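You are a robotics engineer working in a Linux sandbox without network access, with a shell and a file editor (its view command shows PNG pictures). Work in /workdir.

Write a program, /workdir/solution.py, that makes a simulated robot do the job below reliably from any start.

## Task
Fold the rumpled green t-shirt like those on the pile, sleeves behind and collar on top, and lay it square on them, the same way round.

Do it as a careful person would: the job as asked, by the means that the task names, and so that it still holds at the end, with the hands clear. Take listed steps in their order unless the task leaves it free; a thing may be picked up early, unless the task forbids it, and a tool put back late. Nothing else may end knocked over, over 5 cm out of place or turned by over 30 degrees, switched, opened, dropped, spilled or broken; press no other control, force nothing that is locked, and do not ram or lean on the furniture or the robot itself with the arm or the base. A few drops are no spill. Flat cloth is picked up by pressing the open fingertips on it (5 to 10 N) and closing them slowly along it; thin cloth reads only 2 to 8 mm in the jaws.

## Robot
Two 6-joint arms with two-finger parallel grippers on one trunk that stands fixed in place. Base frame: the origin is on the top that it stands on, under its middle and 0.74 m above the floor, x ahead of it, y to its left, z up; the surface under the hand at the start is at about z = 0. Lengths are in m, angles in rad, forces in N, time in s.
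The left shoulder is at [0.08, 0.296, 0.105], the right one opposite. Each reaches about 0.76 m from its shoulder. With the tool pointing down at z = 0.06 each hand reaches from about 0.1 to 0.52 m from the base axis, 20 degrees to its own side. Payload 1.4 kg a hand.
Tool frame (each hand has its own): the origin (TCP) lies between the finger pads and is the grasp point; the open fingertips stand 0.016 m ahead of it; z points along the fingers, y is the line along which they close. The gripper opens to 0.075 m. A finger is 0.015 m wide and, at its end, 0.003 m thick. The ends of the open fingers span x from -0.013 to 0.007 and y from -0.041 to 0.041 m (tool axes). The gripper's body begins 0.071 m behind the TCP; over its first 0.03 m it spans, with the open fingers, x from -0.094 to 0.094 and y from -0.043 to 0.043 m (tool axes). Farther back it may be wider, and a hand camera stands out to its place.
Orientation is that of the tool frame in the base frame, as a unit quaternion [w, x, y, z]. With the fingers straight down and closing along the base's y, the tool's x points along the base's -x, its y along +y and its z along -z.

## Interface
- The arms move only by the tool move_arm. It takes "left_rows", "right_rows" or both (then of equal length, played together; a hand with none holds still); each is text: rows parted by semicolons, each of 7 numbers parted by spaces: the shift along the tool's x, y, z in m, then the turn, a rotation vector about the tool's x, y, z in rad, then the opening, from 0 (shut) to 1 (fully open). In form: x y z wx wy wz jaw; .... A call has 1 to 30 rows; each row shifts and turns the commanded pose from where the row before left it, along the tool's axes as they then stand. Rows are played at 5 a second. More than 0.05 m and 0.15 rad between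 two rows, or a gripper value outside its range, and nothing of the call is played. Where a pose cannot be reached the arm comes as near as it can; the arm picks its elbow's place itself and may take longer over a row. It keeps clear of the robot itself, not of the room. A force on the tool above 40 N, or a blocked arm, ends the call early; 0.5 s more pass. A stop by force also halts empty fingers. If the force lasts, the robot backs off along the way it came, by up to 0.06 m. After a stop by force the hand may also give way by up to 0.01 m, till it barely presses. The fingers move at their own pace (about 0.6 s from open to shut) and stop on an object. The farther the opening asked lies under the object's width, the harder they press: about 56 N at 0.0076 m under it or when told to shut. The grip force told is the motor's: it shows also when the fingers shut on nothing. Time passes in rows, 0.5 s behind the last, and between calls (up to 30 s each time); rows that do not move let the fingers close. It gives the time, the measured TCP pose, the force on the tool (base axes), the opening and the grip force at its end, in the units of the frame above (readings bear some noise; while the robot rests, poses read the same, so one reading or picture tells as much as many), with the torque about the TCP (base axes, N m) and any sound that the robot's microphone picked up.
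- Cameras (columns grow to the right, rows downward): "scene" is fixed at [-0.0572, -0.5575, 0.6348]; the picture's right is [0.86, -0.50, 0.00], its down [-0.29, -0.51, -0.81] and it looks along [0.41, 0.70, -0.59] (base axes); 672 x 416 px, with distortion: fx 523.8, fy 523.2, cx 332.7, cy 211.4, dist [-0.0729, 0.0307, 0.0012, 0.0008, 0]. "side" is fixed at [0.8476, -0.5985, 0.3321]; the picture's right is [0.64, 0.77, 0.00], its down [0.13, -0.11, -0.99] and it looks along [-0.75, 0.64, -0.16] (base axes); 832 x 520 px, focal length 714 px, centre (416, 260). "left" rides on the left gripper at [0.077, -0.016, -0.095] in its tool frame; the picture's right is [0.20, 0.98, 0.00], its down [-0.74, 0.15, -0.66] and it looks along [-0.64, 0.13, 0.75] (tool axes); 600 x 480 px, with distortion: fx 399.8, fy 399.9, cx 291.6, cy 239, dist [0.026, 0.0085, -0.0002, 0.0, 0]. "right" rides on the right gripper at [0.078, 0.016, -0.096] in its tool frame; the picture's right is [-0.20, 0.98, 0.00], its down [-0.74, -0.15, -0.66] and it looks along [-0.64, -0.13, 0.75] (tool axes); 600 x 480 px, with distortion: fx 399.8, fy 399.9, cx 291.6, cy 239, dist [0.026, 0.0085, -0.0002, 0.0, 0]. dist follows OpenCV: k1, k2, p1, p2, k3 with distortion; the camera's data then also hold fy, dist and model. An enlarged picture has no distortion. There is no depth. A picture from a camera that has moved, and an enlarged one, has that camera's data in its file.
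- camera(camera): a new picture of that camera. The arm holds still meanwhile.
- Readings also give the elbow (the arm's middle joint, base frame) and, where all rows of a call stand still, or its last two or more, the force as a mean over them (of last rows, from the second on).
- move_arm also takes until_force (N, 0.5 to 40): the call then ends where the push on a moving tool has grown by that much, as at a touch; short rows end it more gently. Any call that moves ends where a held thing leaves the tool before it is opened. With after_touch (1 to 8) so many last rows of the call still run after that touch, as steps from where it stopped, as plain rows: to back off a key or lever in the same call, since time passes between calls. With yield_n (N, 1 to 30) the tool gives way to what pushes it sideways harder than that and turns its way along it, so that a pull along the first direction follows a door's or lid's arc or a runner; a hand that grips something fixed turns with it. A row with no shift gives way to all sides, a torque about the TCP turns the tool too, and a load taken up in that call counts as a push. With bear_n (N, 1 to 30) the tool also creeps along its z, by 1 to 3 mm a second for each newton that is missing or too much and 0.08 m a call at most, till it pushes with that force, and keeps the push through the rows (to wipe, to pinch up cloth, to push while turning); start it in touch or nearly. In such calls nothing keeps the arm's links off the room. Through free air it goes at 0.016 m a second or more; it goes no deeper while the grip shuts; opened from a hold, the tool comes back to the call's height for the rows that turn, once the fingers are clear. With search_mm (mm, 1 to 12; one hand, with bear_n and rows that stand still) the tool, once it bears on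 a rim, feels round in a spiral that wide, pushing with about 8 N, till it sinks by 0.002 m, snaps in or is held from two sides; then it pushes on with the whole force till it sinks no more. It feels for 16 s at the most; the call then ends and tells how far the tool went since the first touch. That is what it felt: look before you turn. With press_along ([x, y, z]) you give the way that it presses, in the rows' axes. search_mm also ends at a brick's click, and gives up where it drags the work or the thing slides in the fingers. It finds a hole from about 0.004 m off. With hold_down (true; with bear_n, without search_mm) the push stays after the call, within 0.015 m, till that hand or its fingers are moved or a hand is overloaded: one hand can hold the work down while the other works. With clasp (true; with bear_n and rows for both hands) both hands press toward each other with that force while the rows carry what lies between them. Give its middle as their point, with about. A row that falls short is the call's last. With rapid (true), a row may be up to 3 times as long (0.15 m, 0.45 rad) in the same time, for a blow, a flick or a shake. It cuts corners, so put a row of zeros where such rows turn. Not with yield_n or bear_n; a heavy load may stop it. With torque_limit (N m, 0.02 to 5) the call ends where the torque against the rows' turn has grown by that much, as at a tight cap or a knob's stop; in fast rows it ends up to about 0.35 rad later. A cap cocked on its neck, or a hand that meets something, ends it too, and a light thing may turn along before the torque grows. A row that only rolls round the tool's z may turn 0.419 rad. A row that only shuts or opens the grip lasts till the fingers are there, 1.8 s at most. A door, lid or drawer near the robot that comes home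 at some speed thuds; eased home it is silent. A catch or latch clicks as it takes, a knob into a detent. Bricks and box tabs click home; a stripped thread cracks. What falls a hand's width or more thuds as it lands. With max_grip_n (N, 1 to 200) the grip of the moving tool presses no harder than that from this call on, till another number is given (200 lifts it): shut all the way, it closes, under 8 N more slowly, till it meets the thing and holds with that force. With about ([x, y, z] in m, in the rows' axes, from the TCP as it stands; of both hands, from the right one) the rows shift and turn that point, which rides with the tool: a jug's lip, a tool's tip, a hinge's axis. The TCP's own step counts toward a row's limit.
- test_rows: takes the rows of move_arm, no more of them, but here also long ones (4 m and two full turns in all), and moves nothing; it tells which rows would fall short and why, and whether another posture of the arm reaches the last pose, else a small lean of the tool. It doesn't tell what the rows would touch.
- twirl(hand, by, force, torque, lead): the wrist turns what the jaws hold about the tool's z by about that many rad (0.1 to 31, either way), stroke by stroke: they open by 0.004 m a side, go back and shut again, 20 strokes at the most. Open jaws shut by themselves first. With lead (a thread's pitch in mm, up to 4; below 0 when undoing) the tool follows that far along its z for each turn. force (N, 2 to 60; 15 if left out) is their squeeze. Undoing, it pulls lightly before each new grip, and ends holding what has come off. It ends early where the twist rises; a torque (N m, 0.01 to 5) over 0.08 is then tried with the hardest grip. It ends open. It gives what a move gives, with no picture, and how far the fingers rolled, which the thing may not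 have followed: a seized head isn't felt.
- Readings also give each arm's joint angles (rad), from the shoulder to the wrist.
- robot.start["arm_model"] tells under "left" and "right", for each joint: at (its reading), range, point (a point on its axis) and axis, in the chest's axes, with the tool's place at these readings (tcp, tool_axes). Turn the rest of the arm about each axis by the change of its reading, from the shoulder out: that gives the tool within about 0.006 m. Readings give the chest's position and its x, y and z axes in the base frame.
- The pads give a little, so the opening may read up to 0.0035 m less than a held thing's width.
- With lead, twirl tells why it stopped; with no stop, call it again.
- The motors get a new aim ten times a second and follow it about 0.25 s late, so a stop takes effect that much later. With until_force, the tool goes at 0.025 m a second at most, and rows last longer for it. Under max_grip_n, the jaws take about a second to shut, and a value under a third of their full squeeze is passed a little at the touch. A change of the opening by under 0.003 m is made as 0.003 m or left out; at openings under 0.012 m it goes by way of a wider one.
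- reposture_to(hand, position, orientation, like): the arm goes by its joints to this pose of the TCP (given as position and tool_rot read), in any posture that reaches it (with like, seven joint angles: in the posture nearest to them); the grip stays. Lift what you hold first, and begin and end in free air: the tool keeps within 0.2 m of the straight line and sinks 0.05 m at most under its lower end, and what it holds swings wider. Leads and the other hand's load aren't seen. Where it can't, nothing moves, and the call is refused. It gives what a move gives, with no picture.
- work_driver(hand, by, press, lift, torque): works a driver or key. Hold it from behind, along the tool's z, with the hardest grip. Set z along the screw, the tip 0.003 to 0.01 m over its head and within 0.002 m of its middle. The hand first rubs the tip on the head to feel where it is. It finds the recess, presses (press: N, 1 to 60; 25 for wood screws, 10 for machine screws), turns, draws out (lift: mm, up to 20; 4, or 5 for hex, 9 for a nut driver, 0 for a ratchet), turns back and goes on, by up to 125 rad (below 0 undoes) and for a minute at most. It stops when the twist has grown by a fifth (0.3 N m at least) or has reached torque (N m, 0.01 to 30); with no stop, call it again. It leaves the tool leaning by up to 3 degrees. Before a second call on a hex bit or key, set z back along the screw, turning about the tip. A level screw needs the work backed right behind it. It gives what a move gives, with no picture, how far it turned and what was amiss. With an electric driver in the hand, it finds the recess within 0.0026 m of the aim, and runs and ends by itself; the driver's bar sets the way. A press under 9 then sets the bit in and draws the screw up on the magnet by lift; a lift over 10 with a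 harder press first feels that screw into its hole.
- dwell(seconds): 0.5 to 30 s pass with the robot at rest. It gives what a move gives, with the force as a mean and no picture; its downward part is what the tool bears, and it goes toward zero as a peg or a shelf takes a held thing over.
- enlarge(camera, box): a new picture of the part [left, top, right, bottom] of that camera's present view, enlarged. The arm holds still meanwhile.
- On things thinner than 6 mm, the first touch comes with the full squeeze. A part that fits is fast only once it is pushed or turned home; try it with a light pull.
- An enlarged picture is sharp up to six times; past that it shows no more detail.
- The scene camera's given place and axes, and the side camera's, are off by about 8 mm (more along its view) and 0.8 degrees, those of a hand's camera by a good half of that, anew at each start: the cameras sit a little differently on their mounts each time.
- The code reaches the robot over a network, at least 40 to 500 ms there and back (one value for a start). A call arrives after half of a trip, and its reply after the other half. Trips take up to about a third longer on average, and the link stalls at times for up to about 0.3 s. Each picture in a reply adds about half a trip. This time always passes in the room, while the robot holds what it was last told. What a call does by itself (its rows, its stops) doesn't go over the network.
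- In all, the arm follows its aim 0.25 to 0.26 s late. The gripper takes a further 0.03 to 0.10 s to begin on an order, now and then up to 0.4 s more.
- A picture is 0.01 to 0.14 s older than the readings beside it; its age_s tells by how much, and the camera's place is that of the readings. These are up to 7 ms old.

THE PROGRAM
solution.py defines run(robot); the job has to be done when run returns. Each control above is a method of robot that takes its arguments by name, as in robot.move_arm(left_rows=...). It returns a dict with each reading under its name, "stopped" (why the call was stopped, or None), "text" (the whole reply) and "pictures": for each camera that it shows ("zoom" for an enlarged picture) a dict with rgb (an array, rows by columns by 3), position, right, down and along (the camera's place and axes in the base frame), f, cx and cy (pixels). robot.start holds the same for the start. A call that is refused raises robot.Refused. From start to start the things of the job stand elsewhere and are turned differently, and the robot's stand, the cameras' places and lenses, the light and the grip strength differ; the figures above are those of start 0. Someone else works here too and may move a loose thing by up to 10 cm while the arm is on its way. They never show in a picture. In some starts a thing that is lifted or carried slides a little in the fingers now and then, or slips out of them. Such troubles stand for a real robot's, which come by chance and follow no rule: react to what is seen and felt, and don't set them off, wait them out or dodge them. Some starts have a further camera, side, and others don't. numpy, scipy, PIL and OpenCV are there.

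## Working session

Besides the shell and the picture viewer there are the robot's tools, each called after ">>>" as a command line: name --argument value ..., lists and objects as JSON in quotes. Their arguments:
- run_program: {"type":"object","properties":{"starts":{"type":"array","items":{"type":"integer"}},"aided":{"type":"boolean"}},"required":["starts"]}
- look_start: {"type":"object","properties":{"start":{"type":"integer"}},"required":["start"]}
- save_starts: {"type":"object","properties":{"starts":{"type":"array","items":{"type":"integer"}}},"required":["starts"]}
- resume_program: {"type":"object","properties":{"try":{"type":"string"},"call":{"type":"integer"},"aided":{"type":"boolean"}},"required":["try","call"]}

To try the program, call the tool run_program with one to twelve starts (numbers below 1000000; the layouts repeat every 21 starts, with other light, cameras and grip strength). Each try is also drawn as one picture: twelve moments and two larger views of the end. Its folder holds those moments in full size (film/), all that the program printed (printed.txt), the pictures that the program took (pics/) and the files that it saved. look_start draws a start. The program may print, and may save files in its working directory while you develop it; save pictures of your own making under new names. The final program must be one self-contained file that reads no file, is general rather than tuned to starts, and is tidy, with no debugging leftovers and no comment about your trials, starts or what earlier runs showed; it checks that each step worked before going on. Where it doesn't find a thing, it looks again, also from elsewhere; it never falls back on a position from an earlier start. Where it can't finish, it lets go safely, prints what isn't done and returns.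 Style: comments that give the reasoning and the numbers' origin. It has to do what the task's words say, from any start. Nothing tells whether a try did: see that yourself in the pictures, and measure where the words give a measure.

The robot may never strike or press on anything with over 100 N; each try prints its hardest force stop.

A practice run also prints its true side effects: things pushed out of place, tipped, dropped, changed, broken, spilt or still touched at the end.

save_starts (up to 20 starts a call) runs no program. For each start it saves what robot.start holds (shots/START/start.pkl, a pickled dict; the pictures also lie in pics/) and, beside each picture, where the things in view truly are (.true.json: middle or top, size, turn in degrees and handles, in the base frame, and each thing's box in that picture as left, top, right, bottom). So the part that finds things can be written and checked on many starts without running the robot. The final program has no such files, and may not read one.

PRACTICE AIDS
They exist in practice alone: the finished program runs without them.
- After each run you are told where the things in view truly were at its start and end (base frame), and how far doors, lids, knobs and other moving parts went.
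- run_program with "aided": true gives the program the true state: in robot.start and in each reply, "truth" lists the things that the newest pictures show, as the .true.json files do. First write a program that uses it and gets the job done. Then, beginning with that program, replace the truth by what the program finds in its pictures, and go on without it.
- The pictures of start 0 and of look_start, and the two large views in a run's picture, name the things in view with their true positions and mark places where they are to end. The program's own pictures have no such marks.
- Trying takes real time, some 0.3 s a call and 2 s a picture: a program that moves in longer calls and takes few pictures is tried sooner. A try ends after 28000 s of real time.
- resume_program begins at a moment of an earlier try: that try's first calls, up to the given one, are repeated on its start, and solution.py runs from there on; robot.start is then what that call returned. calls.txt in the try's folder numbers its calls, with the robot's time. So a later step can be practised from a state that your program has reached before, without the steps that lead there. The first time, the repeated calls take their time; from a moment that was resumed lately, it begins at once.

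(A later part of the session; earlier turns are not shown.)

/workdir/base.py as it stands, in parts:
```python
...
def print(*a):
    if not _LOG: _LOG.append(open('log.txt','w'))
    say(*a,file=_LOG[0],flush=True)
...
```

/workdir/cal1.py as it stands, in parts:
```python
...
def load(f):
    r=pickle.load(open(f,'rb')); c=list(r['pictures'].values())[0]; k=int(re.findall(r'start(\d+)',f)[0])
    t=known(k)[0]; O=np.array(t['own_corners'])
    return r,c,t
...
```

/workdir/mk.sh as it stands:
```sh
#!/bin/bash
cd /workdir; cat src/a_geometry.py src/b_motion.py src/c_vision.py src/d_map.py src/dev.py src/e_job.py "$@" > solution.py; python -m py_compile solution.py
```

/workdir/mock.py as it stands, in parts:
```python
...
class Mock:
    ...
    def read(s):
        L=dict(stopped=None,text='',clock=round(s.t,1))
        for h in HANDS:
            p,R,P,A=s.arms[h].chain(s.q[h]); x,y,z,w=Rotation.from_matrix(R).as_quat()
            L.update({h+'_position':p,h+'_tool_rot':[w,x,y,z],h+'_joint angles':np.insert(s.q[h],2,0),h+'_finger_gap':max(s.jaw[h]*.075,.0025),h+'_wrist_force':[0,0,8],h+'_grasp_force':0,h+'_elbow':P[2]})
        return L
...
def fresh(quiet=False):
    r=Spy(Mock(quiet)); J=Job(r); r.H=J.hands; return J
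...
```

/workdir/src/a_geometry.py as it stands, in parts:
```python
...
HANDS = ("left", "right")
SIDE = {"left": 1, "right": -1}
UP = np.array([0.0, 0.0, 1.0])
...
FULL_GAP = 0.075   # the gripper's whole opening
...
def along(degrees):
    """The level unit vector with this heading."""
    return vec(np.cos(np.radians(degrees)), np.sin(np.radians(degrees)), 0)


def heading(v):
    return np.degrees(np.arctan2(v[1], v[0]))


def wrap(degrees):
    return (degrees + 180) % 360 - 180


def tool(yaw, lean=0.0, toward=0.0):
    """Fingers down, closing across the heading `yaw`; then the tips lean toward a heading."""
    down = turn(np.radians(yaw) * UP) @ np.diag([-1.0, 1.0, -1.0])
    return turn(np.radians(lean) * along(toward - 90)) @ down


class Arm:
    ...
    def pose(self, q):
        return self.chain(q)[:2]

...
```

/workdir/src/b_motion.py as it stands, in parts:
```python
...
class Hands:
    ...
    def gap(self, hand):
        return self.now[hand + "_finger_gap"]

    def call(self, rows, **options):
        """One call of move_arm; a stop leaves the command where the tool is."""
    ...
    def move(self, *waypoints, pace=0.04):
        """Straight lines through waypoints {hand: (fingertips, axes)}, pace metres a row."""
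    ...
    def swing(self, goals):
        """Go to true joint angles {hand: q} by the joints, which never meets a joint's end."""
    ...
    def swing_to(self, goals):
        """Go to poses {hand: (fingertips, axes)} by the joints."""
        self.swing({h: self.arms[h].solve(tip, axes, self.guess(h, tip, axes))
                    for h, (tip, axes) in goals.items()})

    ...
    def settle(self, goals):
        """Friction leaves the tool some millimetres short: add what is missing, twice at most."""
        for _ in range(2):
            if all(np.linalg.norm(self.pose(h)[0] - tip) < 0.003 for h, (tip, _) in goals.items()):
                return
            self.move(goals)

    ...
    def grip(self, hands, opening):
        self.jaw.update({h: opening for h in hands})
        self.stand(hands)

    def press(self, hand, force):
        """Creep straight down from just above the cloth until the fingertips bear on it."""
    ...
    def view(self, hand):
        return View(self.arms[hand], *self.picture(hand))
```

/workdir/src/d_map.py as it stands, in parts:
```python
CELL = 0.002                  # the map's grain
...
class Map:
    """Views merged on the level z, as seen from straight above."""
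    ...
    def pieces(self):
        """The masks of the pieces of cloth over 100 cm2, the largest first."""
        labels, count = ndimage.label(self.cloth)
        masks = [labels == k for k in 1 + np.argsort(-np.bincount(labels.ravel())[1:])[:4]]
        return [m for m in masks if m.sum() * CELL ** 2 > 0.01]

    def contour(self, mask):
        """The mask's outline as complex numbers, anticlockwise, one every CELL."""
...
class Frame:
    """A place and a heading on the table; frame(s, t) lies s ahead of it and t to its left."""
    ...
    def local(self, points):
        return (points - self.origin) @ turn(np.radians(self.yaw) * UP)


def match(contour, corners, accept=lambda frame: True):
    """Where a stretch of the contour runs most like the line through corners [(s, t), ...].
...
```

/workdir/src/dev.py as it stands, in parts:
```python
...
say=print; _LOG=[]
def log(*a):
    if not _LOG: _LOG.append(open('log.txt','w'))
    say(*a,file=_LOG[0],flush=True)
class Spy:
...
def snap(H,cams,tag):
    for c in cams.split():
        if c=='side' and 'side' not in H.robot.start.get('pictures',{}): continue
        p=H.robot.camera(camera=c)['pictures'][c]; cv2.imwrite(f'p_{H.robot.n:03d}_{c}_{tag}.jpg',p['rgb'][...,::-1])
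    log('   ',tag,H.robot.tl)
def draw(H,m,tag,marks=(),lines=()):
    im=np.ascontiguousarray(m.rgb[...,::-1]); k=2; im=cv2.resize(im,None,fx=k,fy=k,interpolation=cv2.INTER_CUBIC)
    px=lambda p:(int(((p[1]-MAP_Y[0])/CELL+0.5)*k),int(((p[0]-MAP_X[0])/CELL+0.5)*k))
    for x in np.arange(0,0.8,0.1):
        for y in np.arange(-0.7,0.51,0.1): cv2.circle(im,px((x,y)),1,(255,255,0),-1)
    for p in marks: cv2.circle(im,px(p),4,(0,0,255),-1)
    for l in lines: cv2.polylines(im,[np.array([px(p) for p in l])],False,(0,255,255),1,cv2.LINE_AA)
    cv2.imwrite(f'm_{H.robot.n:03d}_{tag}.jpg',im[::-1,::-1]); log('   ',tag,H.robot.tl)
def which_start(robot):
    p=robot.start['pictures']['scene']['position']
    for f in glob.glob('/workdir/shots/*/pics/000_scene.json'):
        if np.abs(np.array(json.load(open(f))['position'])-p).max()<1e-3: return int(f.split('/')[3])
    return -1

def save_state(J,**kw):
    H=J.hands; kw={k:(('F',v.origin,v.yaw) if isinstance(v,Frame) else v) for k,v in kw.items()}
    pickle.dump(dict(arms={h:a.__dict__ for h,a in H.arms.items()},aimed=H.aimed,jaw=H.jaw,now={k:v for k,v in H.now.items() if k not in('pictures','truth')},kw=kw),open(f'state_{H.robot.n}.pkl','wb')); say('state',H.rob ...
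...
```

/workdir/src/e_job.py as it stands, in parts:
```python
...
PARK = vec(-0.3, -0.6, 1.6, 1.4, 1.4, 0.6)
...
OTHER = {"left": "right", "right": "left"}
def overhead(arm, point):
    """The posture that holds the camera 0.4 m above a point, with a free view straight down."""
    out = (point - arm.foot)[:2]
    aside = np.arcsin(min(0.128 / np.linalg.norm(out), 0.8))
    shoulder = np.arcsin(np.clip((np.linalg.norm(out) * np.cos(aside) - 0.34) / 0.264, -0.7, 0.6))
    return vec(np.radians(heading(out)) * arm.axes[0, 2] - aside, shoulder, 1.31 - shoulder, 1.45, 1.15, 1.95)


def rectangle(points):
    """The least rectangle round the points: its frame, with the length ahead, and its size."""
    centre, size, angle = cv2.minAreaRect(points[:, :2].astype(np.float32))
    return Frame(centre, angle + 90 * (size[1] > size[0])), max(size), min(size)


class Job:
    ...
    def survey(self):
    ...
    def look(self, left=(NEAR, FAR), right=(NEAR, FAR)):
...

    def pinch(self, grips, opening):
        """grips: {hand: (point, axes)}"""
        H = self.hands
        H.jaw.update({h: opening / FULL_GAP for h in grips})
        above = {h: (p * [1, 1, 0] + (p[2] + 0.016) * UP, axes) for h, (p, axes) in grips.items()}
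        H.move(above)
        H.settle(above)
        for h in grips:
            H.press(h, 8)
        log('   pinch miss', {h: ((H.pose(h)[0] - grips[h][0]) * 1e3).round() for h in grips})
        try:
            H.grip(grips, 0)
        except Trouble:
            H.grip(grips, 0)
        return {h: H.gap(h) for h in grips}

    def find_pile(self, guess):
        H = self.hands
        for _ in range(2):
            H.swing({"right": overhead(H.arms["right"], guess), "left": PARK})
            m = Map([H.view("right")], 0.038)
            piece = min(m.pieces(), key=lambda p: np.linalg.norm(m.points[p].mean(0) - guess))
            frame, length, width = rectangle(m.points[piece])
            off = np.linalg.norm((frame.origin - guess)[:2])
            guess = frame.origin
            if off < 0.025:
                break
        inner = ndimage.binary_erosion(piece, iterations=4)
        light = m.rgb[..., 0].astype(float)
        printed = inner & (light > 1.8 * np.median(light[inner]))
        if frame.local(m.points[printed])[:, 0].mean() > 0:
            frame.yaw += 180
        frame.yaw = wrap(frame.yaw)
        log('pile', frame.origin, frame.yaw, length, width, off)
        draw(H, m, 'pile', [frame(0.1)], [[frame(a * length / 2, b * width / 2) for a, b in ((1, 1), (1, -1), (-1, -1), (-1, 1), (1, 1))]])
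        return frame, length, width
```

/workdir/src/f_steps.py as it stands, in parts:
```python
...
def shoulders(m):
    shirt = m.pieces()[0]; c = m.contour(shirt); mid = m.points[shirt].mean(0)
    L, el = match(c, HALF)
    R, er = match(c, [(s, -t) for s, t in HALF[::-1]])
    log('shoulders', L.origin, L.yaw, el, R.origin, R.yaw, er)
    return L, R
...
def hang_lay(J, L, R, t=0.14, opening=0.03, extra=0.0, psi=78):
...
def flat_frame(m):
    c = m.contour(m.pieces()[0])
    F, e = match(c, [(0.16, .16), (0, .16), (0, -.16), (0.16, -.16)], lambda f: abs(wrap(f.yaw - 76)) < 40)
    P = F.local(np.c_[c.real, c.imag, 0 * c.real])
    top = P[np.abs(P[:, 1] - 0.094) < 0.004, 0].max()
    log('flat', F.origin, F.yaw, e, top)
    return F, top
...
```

```bash
cd /workdir && python - <<'EOF'
s=open('src/e_job.py').read()
a=s.index("    def pinch("); b=s.index("    def find_pile(")
s=s[:a]+'''    def pinch(self, grips, opening, force=8, exact=False, gather=False):
        """grips: {hand: (point, axes)}"""
        H = self.hands
        H.jaw.update({h: opening / FULL_GAP for h in grips})
        above = {h: (p + 0.016 * UP, axes) for h, (p, axes) in grips.items()}
        H.move(above)
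        H.settle(above)
        for h, (p, axes) in grips.items():
            H.press(h, force)
            miss = (H.pose(h)[0] - p) * [1, 1, 0]
            if exact and np.linalg.norm(miss) > 0.004:
                log('   again', h, (miss * 1e3).round())
                H.move({h: (H.pose(h)[0] + 0.03 * UP, axes)})
                H.move({h: (above[h][0] - miss, axes)})
                H.press(h, force)
        log('   pinch miss', {h: ((H.pose(h)[0] - grips[h][0]) * 1e3).round() for h in grips})
        if gather:
            rows = {h: [] for h in grips}
            for h in grips:
                inward = grips[OTHER[h]][0] - grips[h][0]; inward /= np.linalg.norm(inward)
                y = H.pose(h)[1][:, 1]; step = (y * (y @ inward)) @ H.pose(h)[1] * 0.002
                for w in np.arange(opening - 0.004, 0.0139, -0.004):
                    rows[h] += [[*(step / 2), 0, 0, 0, w / FULL_GAP]] * 2
            H.call(rows)
        try:
            H.grip(grips, 0)
        except Trouble:
            H.grip(grips, 0)
        return {h: H.gap(h) for h in grips}

'''+s[b:]
open('src/e_job.py','w').write(s)
EOF
cat > src/g_down.py <<'EOF'

STRIP = Frame((0.315, 0.025), 91)
HW = 0.089
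def piece_at(m, point):
    return min(m.pieces(), key=lambda p: np.linalg.norm((m.points[p].mean(0) - point)[:2]))
def edge_points(m, piece):
    c = m.contour(piece); return np.c_[c.real, c.imag, 0 * c.real]
def spot(m, piece, target, yaw, w, inset=0.009):
    """nearest place to target where both fingers stand inset inside the cloth"""
    depth = ndimage.distance_transform_edt(piece) * CELL - CELL / 2
    P = m.points[piece] * [1, 1, 0]; ok = np.ones(len(P), bool)
    for side in (-1, 1):
        f = P + side * (w / 2 + 0.0015) * along(yaw + 90)
        ok &= ndimage.map_coordinates(depth, ((f[:, :2] - m.points[0, 0, :2]) / CELL).T, order=1) >= inset
    return P[ok][np.linalg.norm(P[ok] - target * [1, 1, 0], axis=1).argmin()]
def lift_off(H, hands=HANDS, by=0.035):
    H.move({h: (H.pose(h)[0] + by * UP, H.pose(h)[1]) for h in hands})
def drape(J, F, top, w=0.03, S=STRIP, stretch=0.004, tstart=-0.195, t=0.099):
    H = J.hands
    G = {'left': F(top - 0.016, -t), 'right': F(0.016, -t)}
    span = np.linalg.norm(G['left'] - G['right']) + stretch
    yaw = {'left': -180, 'right': 0}
    grips = {'left': (G['left'], tool(-118, 25, 62)), 'right': (G['right'], tool(F.yaw))}
    H.swing_to({h: (p + 0.10 * UP - 0.03 * along(45), ax) for h, (p, ax) in grips.items()})
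    g = J.pinch(grips, w)
    def W(t, z, pit, aside=0):
        return {h: (S(SIDE[h] * span / 2, t, z), tool(S.yaw + yaw[h] - 12 * (h == 'left'), pit, S.yaw - 90 + aside)) for h in HANDS}
    lift_off(H)
    H.move(W(-0.10, 0.15, 35, 35), W(-0.16, 0.385, 58, 25), W(tstart, 0.375, 58, 28), pace=0.04)
    te = HW + 0.003
    H.move(W(tstart, 0.345, 55, 28), W(-0.085, 0.235, 35, 15), W(te, 0.016, 12), pace=0.022)
    H.grip(HANDS, 0.25)
    H.move(W(te + 0.005, 0.05, 10), W(te - 0.03, 0.13, 5), pace=0.025)
    return g
def line_fit(Q):
    k, b = np.polyfit(Q[:, 0], Q[:, 1], 1); return k, b
def half_frame(m):
    """the frame of the shirt with one side folded: hem middle, toward the collar"""
    piece = piece_at(m, STRIP.origin); c = m.contour(piece); P = edge_points(m, piece)
    F, e = match(c, [(0.2, HW), (0, HW), (0, -0.16), (0.2, -0.16)], lambda f: abs(wrap(f.yaw - STRIP.yaw)) < 30)
    Q = F.local(P)
    k, b = line_fit(Q[(Q[:, 0] > 0.03) & (Q[:, 0] < 0.36) & (Q[:, 1] > 0)])
    F = Frame(F(0, b - HW), F.yaw + np.degrees(k)); Q = F.local(P)
    F = Frame(F(np.median(Q[(Q[:, 0] < 0.05) & (Q[:, 1] > -0.13) & (Q[:, 1] < 0.06), 0])), F.yaw); Q = F.local(P)
    far = [np.median(Q[(np.abs(Q[:, 0] - s) < 0.015) & (Q[:, 1] < -0.05), 1]).round(3) for s in (0.03, 0.12, 0.2)]
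    say('half', F.origin.round(3), round(F.yaw), round(e, 4), Q[:, 0].max().round(3), Q[:, 1].min().round(3), far)
    yaw = F.yaw + np.array([-120, -90])
    return F, spot(m, piece, F(0.30, -0.25), yaw[0], 0.028), spot(m, piece, F(0.30, -0.25), 50, 0.022, 0.006), spot(m, piece, F(0.0, -0.2), yaw[1], 0.028)
def side_flip(J, F, sleeve, hem, mode, short):
    H = J.hands
    at = {'left': F.local(sleeve), 'right': F.local(hem)}; w = 0.028 if mode == 'b' else 0.022
    yaw = {'left': F.yaw - 120 if mode == 'b' else 50, 'right': F.yaw - 90}
    grips = {'left': (sleeve, tool(yaw['left'], 30, yaw['left'])), 'right': (hem, tool(yaw['right']))}
    H.swing_to({h: (p + 0.10 * UP - 0.03 * along(45), ax) for h, (p, ax) in grips.items()})
    g = J.pinch(grips, w, exact=True)
    d = {h: -at[h][1] - HW for h in HANDS}; end = {'left': 0.04, 'right': 0.022}
    lift_off(H, by=0.03)
    def W(f, hz, pit, last=0):
        return {h: (F(at[h][0], -HW + f * d[h] - last * short[h], 0.012 + hz * d[h] + last * (end[h] - 0.012)), tool(yaw[h], pit, F.yaw - 90)) for h in HANDS}
    H.move(W(-0.6, 0.55, 30), W(0, 0.7, 25), W(0.6, 0.35, 28, 0.5), W(1, 0.0, 35, 1), pace=0.02)
    H.grip(HANDS, 0.35)
    H.move({h: (H.pose(h)[0] + 0.04 * UP + 0.015 * along(F.yaw + 90), H.pose(h)[1]) for h in HANDS}, {h: (H.pose(h)[0] + 0.11 * UP, tool(yaw[h])) for h in HANDS}, pace=0.025)
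    return g
FLIP = {'left': -72, 'right': 72}
def back_frame(m, w=0.03, inset=0.009):
    """hem middle of the face-down strip, its length to the shoulder corners, widths"""
    piece = piece_at(m, STRIP.origin); P = edge_points(m, piece)
    F, L, W = rectangle(P)
    if np.sin(np.radians(F.yaw)) < 0: F.yaw += 180
    Q = F.local(P); ss = np.linspace(-0.18, 0.16, 8)
    prof = np.array([(Q[np.abs(Q[:, 0] - s) < 0.005, 1].min(), Q[np.abs(Q[:, 0] - s) < 0.005, 1].max()) for s in ss])
    k, b = np.polyfit(ss, prof.mean(1), 1)
    F = Frame(F(0, b), wrap(F.yaw + np.degrees(k))); Q = F.local(P)
    s0 = np.percentile(Q[(np.abs(Q[:, 1]) < 0.06) & (Q[:, 0] < 0), 0], 50); top = Q[:, 0].max() - s0
    say('back', round(top, 3), round(F.yaw), (np.diff(prof)[:, 0] * 1e3).round().astype(int))
    S = Frame(F(s0), F.yaw)
    return S, top, {h: spot(m, piece, S(top + 0.03, -SIDE[h] * 0.13), FLIP[h], w, inset) for h in HANDS}
def crossed(S, s, t, z):
    y = S(s)[1]; f = lambda *v: np.interp(y, [-0.17, 0.02, 0.21], v)
    return {'left': (S(s, t['left'], z), tool(FLIP['left'], f(31, 24, 21), f(-82, -86, -72))), 'right': (S(s, t['right'], z), tool(f(80, 78, 72), f(17, 29, 30) + f(0, 0, 100) * z, f(37, 54, 72)))}
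def collar_flip(J, S, top, G, w=0.03, short=0.0):
    H = J.hands; at = {h: S.local(G[h]) for h in HANDS}; s = (at['left'][0] + at['right'][0]) / 2
    t = {h: at[h][1] for h in HANDS}
    grips = {h: (G[h], ax) for h, (_, ax) in crossed(S, s, t, 0).items()}
    H.swing_to({'left': (grips['left'][0] + 0.10 * UP - 0.02 * along(45), grips['left'][1]), 'right': (grips['right'][0] + 0.08 * UP - 0.12 * along(80), grips['right'][1])})
    g = J.pinch(grips, w, exact=True)
    lift_off(H)
    e = top - s - 0.012 + short
    H.move(crossed(S, s - 0.045, t, 0.06), crossed(S, (s + e) / 2 + 0.01, t, 0.17), pace=0.02); snap(H, 'scene side', 'flip')
    H.move(crossed(S, e + 0.085, t, 0.11), crossed(S, e, t, 0.03), pace=0.02)
    H.grip(HANDS, 0.3)
    H.move({h: (H.pose(h)[0] + 0.04 * UP - 0.01 * along(S.yaw), H.pose(h)[1]) for h in HANDS}, crossed(S, e + 0.03, {h: 1.2 * t[h] for h in HANDS}, 0.13), pace=0.025)
    p, R = H.pose('left'); H.move({'left': (p + 0.15 * along(80) + 0.08 * UP, R)})
    return g
def packet_frame(m, yaw):
    piece = piece_at(m, STRIP(-0.1)); c = m.contour(piece); P = edge_points(m, piece)
    F, e = match(c, [(0.14, .09), (0, .09), (0, -.09), (0.14, -.09)], lambda f: abs(wrap(f.yaw - yaw)) < 40)
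    Q = F.local(P)
    prof = np.array([(Q[np.abs(Q[:, 0] - s) < 0.005, 1].min(), Q[np.abs(Q[:, 0] - s) < 0.005, 1].max()) for s in (0.03, 0.07, 0.11, 0.15)])
    s0 = np.median(Q[(np.abs(Q[:, 1]) < 0.06) & (Q[:, 0] < 0.06), 0])
    say('packet', round(Q[:, 0].max() - s0, 3), round(F.yaw), (np.diff(prof)[:, 0] * 1e3).round().astype(int), F.origin.round(3))
    return Frame(F(s0, prof.mean()), F.yaw), Q[:, 0].max() - s0, piece
PICK = {'left': -92, 'right': -42}
def pull_in(H, p, limit):
    out = (p - H.arms['left'].foot) * [1, 1, 0]; r = np.linalg.norm(out)
    return -out / r * max(0, r - limit)
def carry(J, P, top, G, pile, w, force, gather):
    H = J.hands; at = {h: P.local(G[h]) for h in HANDS}; s = (at['left'][0] + at['right'][0]) / 2
    grips = {h: (G[h] + 0.008 * UP, tool(PICK[h], 30, PICK[h])) for h in HANDS}
    H.swing_to({'left': (G['left'] + 0.11 * UP + 0.1 * along(85), grips['left'][1]), 'right': (G['right'] + 0.09 * UP, grips['right'][1])})
    H.move({h: (p + 0.05 * UP, ax) for h, (p, ax) in grips.items()})
    g = J.pinch(grips, w, force, gather=gather)
    snap(H, 'left right', 'grip')
    t = {h: at[h][1] for h in HANDS}
    def W(c, a, z):
        F = Frame(c, a); f = lambda *v: np.interp(a, [-90, -60, -30, 0, 46], v)
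        pl = F(at['left'][0] - s, t['left'], z)
        return {'left': (pl, tool(PICK['left'] + a - P.yaw, f(36, 40, 38, 42, 45), heading(pl - H.arms['left'].foot) + f(-35, -18, -5, 0, 0))),
                'right': (F(at['right'][0] - s, t['right'], z), tool(PICK['right'] + a - P.yaw, f(26, 28, 26, 22, 20), f(5, 40, 42, 35, 30)))}
    lift_off(H, by=0.04)
    H.move(W(P(s - 0.03), P.yaw, 0.09), W(P(s - 0.1), P.yaw, s + 0.045), pace=0.022)
    snap(H, 'scene side', 'hang')
    a = pile.yaw; goal = pile(s - top / 2); end = goal.copy(); hw = t['left']
    lf, rf = H.arms['left'].foot, H.arms['right'].foot
    for _ in range(40):
        end += pull_in(H, end + hw * along(a + 90), 0.71)
        way = end + hw * along(a + 90) - lf
        if np.cross(rf - lf, way / np.linalg.norm(way))[2] > 0.13: break
        end += 0.005 * along(a)
    begin = end - (s + 0.005) * along(a)
    for _ in range(40):
        begin += pull_in(H, begin + hw * along(a + 90), 0.73)
        way = begin + hw * along(a + 90) - lf
        if np.cross(rf - lf, way / np.linalg.norm(way))[2] > 0.09: break
        begin += 0.005 * along(a)
    say('residual', ((goal - end) * 1e3).round(), 'run', np.linalg.norm(end - begin).round(3))
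    hi = s + 0.085
    H.move(W((0.34, -0.05), -60, hi), W((0.36, -0.09), -30, hi), W((0.38, -0.16), 0, hi), W(begin, a, hi), pace=0.025)
    snap(H, 'scene side', 'over')
    H.move(W(begin, a, s + 0.05), W((begin + end) / 2, a, 0.05 + s * 0.6), W(end, a, 0.068), pace=0.02)
    H.grip(HANDS, 0.35)
    H.move({h: (H.pose(h)[0] + 0.04 * UP + 0.01 * along(a), H.pose(h)[1]) for h in HANDS}, {h: (H.pose(h)[0] + 0.09 * UP + 0.01 * SIDE[h] * along(a + 90), H.pose(h)[1]) for h in HANDS}, pace=0.025)
    p, R = H.pose('left'); H.move({'left': (p + 0.2 * along(heading(lf - p) - 15) + 0.08 * UP, R)}); H.swing({'left': PARK})
    return g
def inspect(J, P, tag='end', z=0.052):
    H = J.hands; H.jaw['right'] = 1.0; vs = []
    out = along(heading(P.origin - H.arms['right'].foot))
    for d in (0.04 * out + 0.04 * np.cross(UP, out), 0.04 * out - 0.04 * np.cross(UP, out)):
        H.swing({'right': overhead(H.arms['right'], P.origin + d), 'left': PARK}); vs.append(H.view('right'))
    if vs[0]:
        cv2.imwrite(f'p_{H.robot.n:03d}_raw{tag}.jpg', vs[0].rgb[..., ::-1])
        draw(H, Map(vs, z), tag, [], [[P(a * .1145, b * .0945) for a, b in ((1, 1), (1, -1), (-1, -1), (-1, 1), (1, 1))]])
EOF
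cat > src/x20.py <<'EOF'
def run(robot):
    robot = Spy(robot); J = Job(robot); H = robot.H = J.hands; k = which_start(robot)
    V = json.load(open('/workdir/variants.json')); v = {**V.get('all', {}), **V.get(str(k), {})}; say(v)
    try:
        views = J.survey(); m = Map(views)
        L, R = shoulders(m)
        pc = m.pieces()[1]; pile, _, _ = J.find_pile(m.points[pc].mean(0))
        H.swing({'right': PARK})
        g = hang_lay(J, L, R, extra=0.003)
        m = Map(J.look()); F, top = flat_frame(m); draw(H, m, 'flat', [F(top - 0.016, -.099), F(0.016, -.099)])
        say(g, robot.tl[-22:]); save_state(J, F=F, top=top, pile=pile)
        g = drape(J, F, top)
        m = Map(J.look()); F, sb, sa, hem = half_frame(m); sleeve = sb if v['mode'] == 'b' else sa; draw(H, m, 'half', [sleeve, hem], [[F(0, -HW), F(.42, -HW)]])
        say(g, robot.tl[-22:]); save_state(J, F=F, sa=sa, sb=sb, hem=hem, pile=pile)
        g = side_flip(J, F, sleeve, hem, v['mode'], v['short'])
        m = Map(J.look(), 0.008); S, top, G = back_frame(m); draw(H, m, 'back', G.values())
        say(g, robot.tl[-22:]); save_state(J, S=S, top=top, G=G, pile=pile)
        g = collar_flip(J, S, top, G)
        m = Map(J.look(), 0.012); P, top, piece = packet_frame(m, S.yaw - 180)
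        G = {h: spot(m, piece, P(top - 0.04, SIDE[h] * 0.12), PICK[h], v['w'], v['inset']) for h in HANDS}; draw(H, m, 'pack', G.values())
        say(g, robot.tl[-22:]); save_state(J, P=P, top=top, G=G, pile=pile)
        g = carry(J, P, top, G, pile, v['w'], v['force'], v['gather']); say(g)
        inspect(J, pile); snap(H, 'scene side', 'end'); say(robot.tl)
    except Exception as e: say('TROUBLE', repr(e)); snap(H, 'scene', 'trouble')
EOF
sed -i 's/    c = m.contour(m.pieces()\[0\])\n    F, e/XX/' src/f_steps.py
./mk.sh src/f_steps.py src/g_down.py src/x20.py
cat > t19.py <<'EOF'
exec(open('/workdir/mock.py').read())
J=fresh(); H=J.hands; H.swing({h:PARK for h in HANDS}); H.view=lambda h:None
J.look(); print('drape'); drape(J,Frame((0.303,-0.156),78),0.40); J.look()
F=Frame(STRIP(-0.205),91)
for mode in 'ab': print('side'); side_flip(J,F,F(0.295,-0.222),F(.025,-.15),mode,dict(left=.03,right=.022)); J.look()
print('collar'); collar_flip(J,F,0.43,dict(left=F(.41,-.068),right=F(.41,.068))); print('look'); J.look(); print(J.hands.robot.r.worst)
P=Frame(F(.21),-89)
for c,a in (((.506,-.296),46),((.541,-.331),46),((.298,-.417),1),((.248,-.467),1),((.198,-.517),1)):
    print('carry',c); J.hands.robot.r.worst={}; carry(J,P,.225,dict(left=P(.185,.06),right=P(.185,-.06)),Frame(c,a),.05,8,True); inspect(J,Frame(c,a)); print(J.hands.robot.r.worst['arms']); J.look()
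EOF
python t19.py
```

```text
1 {'l': [243, 302, 309], 'r': [243, -301, 309]} ['w45 -0.045 lw2']
drape
7 {'l': [477, 193, 31], 'r': [403, -161, 32]} ['w45 0.001 lcam']
8 {'l': [477, 193, 19]} ['w45 0.001 lcam']
9 {'l': [477, 193, 19]} ['w45 0.001 lcam']
10 {'r': [403, -161, 20]} ['w45 0.001 lcam']
11 {'r': [403, -161, 20]} ['w45 0.001 lcam']
12 {'l': [477, 193, 19], 'r': [403, -161, 20]} ['w45 0.001 lcam']
13 {'l': [476, 193, 54], 'r': [403, -161, 55]} ['w45 0.001 lcam']
14 {'l': [493, 208, 381], 'r': [501, -164, 382]} ['w45 0.013 lcam']
side
23 {'l': [529, 113, 30], 'r': [468, -152, 32]} ['w0 0.003 rw2']
24 {'l': [529, 113, 18]} ['w0 0.003 rw2']
25 {'l': [529, 113, 18]} ['w0 0.003 rw2']
26 {'r': [468, -152, 20]} ['w0 0.003 rw2']
27 {'r': [468, -152, 20]} ['w0 0.003 rw2']
28 {'l': [529, 113, 18], 'r': [468, -152, 20]} ['w0 0.003 rw2']
29 {'l': [529, 114, 48], 'r': [468, -152, 50]} ['w0 0.007 rw2']
side
38 {'l': [528, 123, 30], 'r': [468, -152, 32]} ['w0 0.003 rw2']
39 {'l': [528, 123, 18]} ['w0 0.003 rw2']
40 {'l': [528, 123, 18]} ['w0 0.003 rw2']
41 {'r': [468, -152, 20]} ['w0 0.003 rw2']
42 {'r': [468, -152, 20]} ['w0 0.003 rw2']
43 {'l': [528, 123, 18], 'r': [468, -152, 20]} ['w0 0.003 rw2']
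44 {'l': [528, 123, 48], 'r': [468, -152, 50]} ['w0 0.007 rw2']
collar
look
{'jump': (np.float64(-0.303667866840829), 'r'), 'ik': (np.float64(-3.0730620847610754e-05), 'l'), 'elbow': (np.float64(0.8745162269369761), 'l'), 'arms': (np.float64(0.03450770267229749), 'fore/w2'), 'w45': (np.float64(-0.045029382934849004), 'lw2'), 's45': (np.float64(0.04483795643154214), 'lelbow'), 'w0': (np.float64(0.0031086054008473765), 'rw2'), 's0': (np.float64(0.05494439164995956), 'lelbow'), 'table': (np.float64(0.02710960429132903), 'lfinger'), 'mast': (np.float64(0.08807572563106114), 'relbow'), 'self': (np.float64(0.03998515433388002), 'r')}
carry (0.506, -0.296)
70 {'l': [378, -145, 71], 'r': [252, -151, 72]} ['arms 0.020 w1/w2']
71 {'l': [378, -146, 38], 'r': [252, -151, 38]} ['arms 0.026 fore/w2']
72 {'l': [378, -146, 18]} ['arms 0.017 fore/w2']
73 {'l': [378, -146, 18]} ['arms 0.017 fore/w2']
74 {'r': [252, -151, 18]} ['arms 0.026 w1/w2']
75 {'r': [252, -151, 18]} ['arms 0.026 w1/w2']
76 {'l': [360, -145, 17], 'r': [260, -142, 18]} ['arms 0.004 body/body']
77 {'l': [360, -145, 17], 'r': [260, -142, 18]} ['arms 0.004 body/body']
78 {'l': [360, -145, 58], 'r': [260, -141, 58]} ['arms 0.004 body/body']
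79 {'l': [374, -44, 242], 'r': [249, -58, 244]} ['arms 0.007 body/body']
residual [0. 0. 0.] run 0.19
81 {'l': [504, -192, 77], 'r': [592, -288, 82]} ['w0 -0.009 rbody']
82 {'l': [504, -192, 77], 'r': [592, -288, 82]} ['w0 -0.009 rbody']
83 {'l': [496, -185, 166], 'r': [597, -295, 170]} ['w0 -0.009 rbody']
84 {'l': [405, -6, 246]} ['w0 -0.000 rfinger']
85 {'l': [243, 302, 309]} ['w0 -0.000 rfinger']
86 {'l': [243, 302, 309], 'r': [536, -277, 268]} ['w0 0.005 rfinger']
(np.float64(0.004400239628116448), 'body/body')
carry (0.541, -0.331)
93 {'l': [378, -145, 71], 'r': [252, -151, 72]} ['arms 0.020 w1/w2']
94 {'l': [378, -146, 38], 'r': [252, -151, 38]} ['arms 0.026 fore/w2']
95 {'l': [378, -146, 18]} ['arms 0.017 fore/w2']
96 {'l': [378, -146, 18]} ['arms 0.017 fore/w2']
97 {'r': [252, -151, 18]} ['arms 0.026 w1/w2']
98 {'r': [252, -151, 18]} ['arms 0.026 w1/w2']
99 {'l': [360, -145, 17], 'r': [260, -142, 18]} ['arms 0.004 body/body']
100 {'l': [360, -145, 17], 'r': [260, -142, 18]} ['arms 0.004 body/body']
101 {'l': [360, -145, 58], 'r': [260, -141, 58]} ['arms 0.004 body/body']
102 {'l': [374, -44, 242], 'r': [249, -58, 244]} ['arms 0.007 body/body']
residual [ 11. -12.   0.] run 0.185
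104 {'l': [528, -214, 75], 'r': [615, -311, 81]} ['w0 -0.025 rbody']
105 {'l': [528, -214, 75], 'r': [615, -311, 81]} ['w0 -0.025 rbody']
106 {'l': [520, -207, 164], 'r': [620, -318, 170]} ['w0 -0.025 rfinger']
107 {'l': [428, -29, 244]} ['w0 -0.021 rfinger']
108 {'l': [243, 302, 309]} ['w0 -0.021 rfinger']
109 {'l': [243, 302, 309], 'r': [563, -312, 249]} ['w0 -0.016 rfinger']
110 {'l': [243, 302, 309], 'r': [556, -389, 249]} ['w0 -0.001 rbody']
(np.float64(0.004366059814580138), 'body/body')
carry (0.298, -0.417)
116 {'l': [378, -145, 71], 'r': [252, -151, 72]} ['arms 0.020 w1/w2']
117 {'l': [378, -146, 38], 'r': [252, -151, 38]} ['arms 0.026 fore/w2']
118 {'l': [378, -146, 18]} ['arms 0.017 fore/w2']
119 {'l': [378, -146, 18]} ['arms 0.017 fore/w2']
120 {'r': [252, -151, 18]} ['arms 0.026 w1/w2']
121 {'r': [252, -151, 18]} ['arms 0.026 w1/w2']
122 {'l': [360, -145, 17], 'r': [260, -142, 18]} ['arms 0.004 body/body']
123 {'l': [360, -145, 17], 'r': [260, -142, 18]} ['arms 0.004 body/body']
124 {'l': [360, -145, 58], 'r': [260, -141, 58]} ['arms 0.004 body/body']
125 {'l': [374, -44, 242], 'r': [249, -58, 244]} ['arms 0.007 body/body']
residual [  7. -14.   0.] run 0.19
126 {'l': [170, -330, 274], 'r': [165, -461, 282]} ['arms -0.012 cam/upper']
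127 {'l': [357, -329, 75], 'r': [360, -465, 83]} ['arms -0.032 cam/upper']
(np.float64(-0.03230026457007995), 'cam/upper')
carry (0.248, -0.467)
139 {'l': [378, -145, 71], 'r': [252, -151, 72]} ['arms 0.020 w1/w2']
140 {'l': [378, -146, 38], 'r': [252, -151, 38]} ['arms 0.026 fore/w2']
141 {'l': [378, -146, 18]} ['arms 0.017 fore/w2']
142 {'l': [378, -146, 18]} ['arms 0.017 fore/w2']
143 {'r': [252, -151, 18]} ['arms 0.026 w1/w2']
144 {'r': [252, -151, 18]} ['arms 0.026 w1/w2']
145 {'l': [360, -145, 17], 'r': [260, -142, 18]} ['arms 0.004 body/body']
146 {'l': [360, -145, 17], 'r': [260, -142, 18]} ['arms 0.004 body/body']
147 {'l': [360, -145, 58], 'r': [260, -141, 58]} ['arms 0.004 body/body']
148 {'l': [374, -44, 242], 'r': [249, -58, 244]} ['arms 0.007 body/body']
residual [ 15. -40.   0.] run 0.14
149 {'l': [162, -353, 273], 'r': [158, -484, 282]} ['arms -0.017 cam/upper']
150 {'l': [300, -353, 75], 'r': [302, -490, 83]} ['arms -0.044 cam/upper']
151 {'l': [300, -353, 75], 'r': [302, -490, 83]} ['arms 0.027 cam/base']
(np.float64(-0.04408469638988856), 'cam/upper')
carry (0.198, -0.517)
162 {'l': [378, -145, 71], 'r': [252, -151, 72]} ['arms 0.020 w1/w2']
163 {'l': [378, -146, 38], 'r': [252, -151, 38]} ['arms 0.026 fore/w2']
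164 {'l': [378, -146, 18]} ['arms 0.017 fore/w2']
165 {'l': [378, -146, 18]} ['arms 0.017 fore/w2']
166 {'r': [252, -151, 18]} ['arms 0.026 w1/w2']
167 {'r': [252, -151, 18]} ['arms 0.026 w1/w2']
168 {'l': [360, -145, 17], 'r': [260, -142, 18]} ['arms 0.004 body/body']
169 {'l': [360, -145, 17], 'r': [260, -142, 18]} ['arms 0.004 body/body']
170 {'l': [360, -145, 58], 'r': [260, -141, 58]} ['arms 0.004 body/body']
171 {'l': [374, -44, 242], 'r': [249, -58, 244]} ['arms 0.007 body/body']
residual [ 20. -72.   0.] run 0.085
172 {'l': [162, -370, 272], 'r': [158, -501, 282]} ['arms -0.021 cam/upper']
173 {'l': [246, -370, 75], 'r': [247, -507, 83]} ['arms -0.049 cam/upper']
174 {'l': [246, -370, 75], 'r': [247, -507, 83]} ['arms -0.015 cam/base']
175 {'l': [245, -359, 164], 'r': [246, -516, 173]} ['arms -0.011 cam/base']
(np.float64(-0.04867116354881324), 'cam/upper')
```

```bash
cd /workdir && ls && wc -l src/*.py
```

```text
__pycache__
base.py
cal1.py
cal2.py
cal3.py
cal4.py
cal5.py
cal6.py
e1.py
e2.py
e3.py
e4.py
e5.py
e6.py
e7.py
e8.py
ends.py
kin.py
lib.py
maps.py
meas.py
mk.sh
mock.py
opt.py
ortho.py
pics
runs
sheet.py
shots
show.py
solution.py
src
start0
t1.py
t14.py
t15.py
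t16.py
t17.py
t18.py
t19.py
t2.py
t20.py
v
variants.json
views.py
  124 src/a_geometry.py
  130 src/b_motion.py
  174 src/c_vision.py
   81 src/d_map.py
   70 src/dev.py
  111 src/e_job.py
   65 src/f_steps.py
  152 src/g_down.py
   46 src/x13.py
  108 src/x14.py
  132 src/x15.py
   31 src/x16.py
   45 src/x17.py
   48 src/x18.py
   37 src/x19.py
   24 src/x20.py
 1378 total
```

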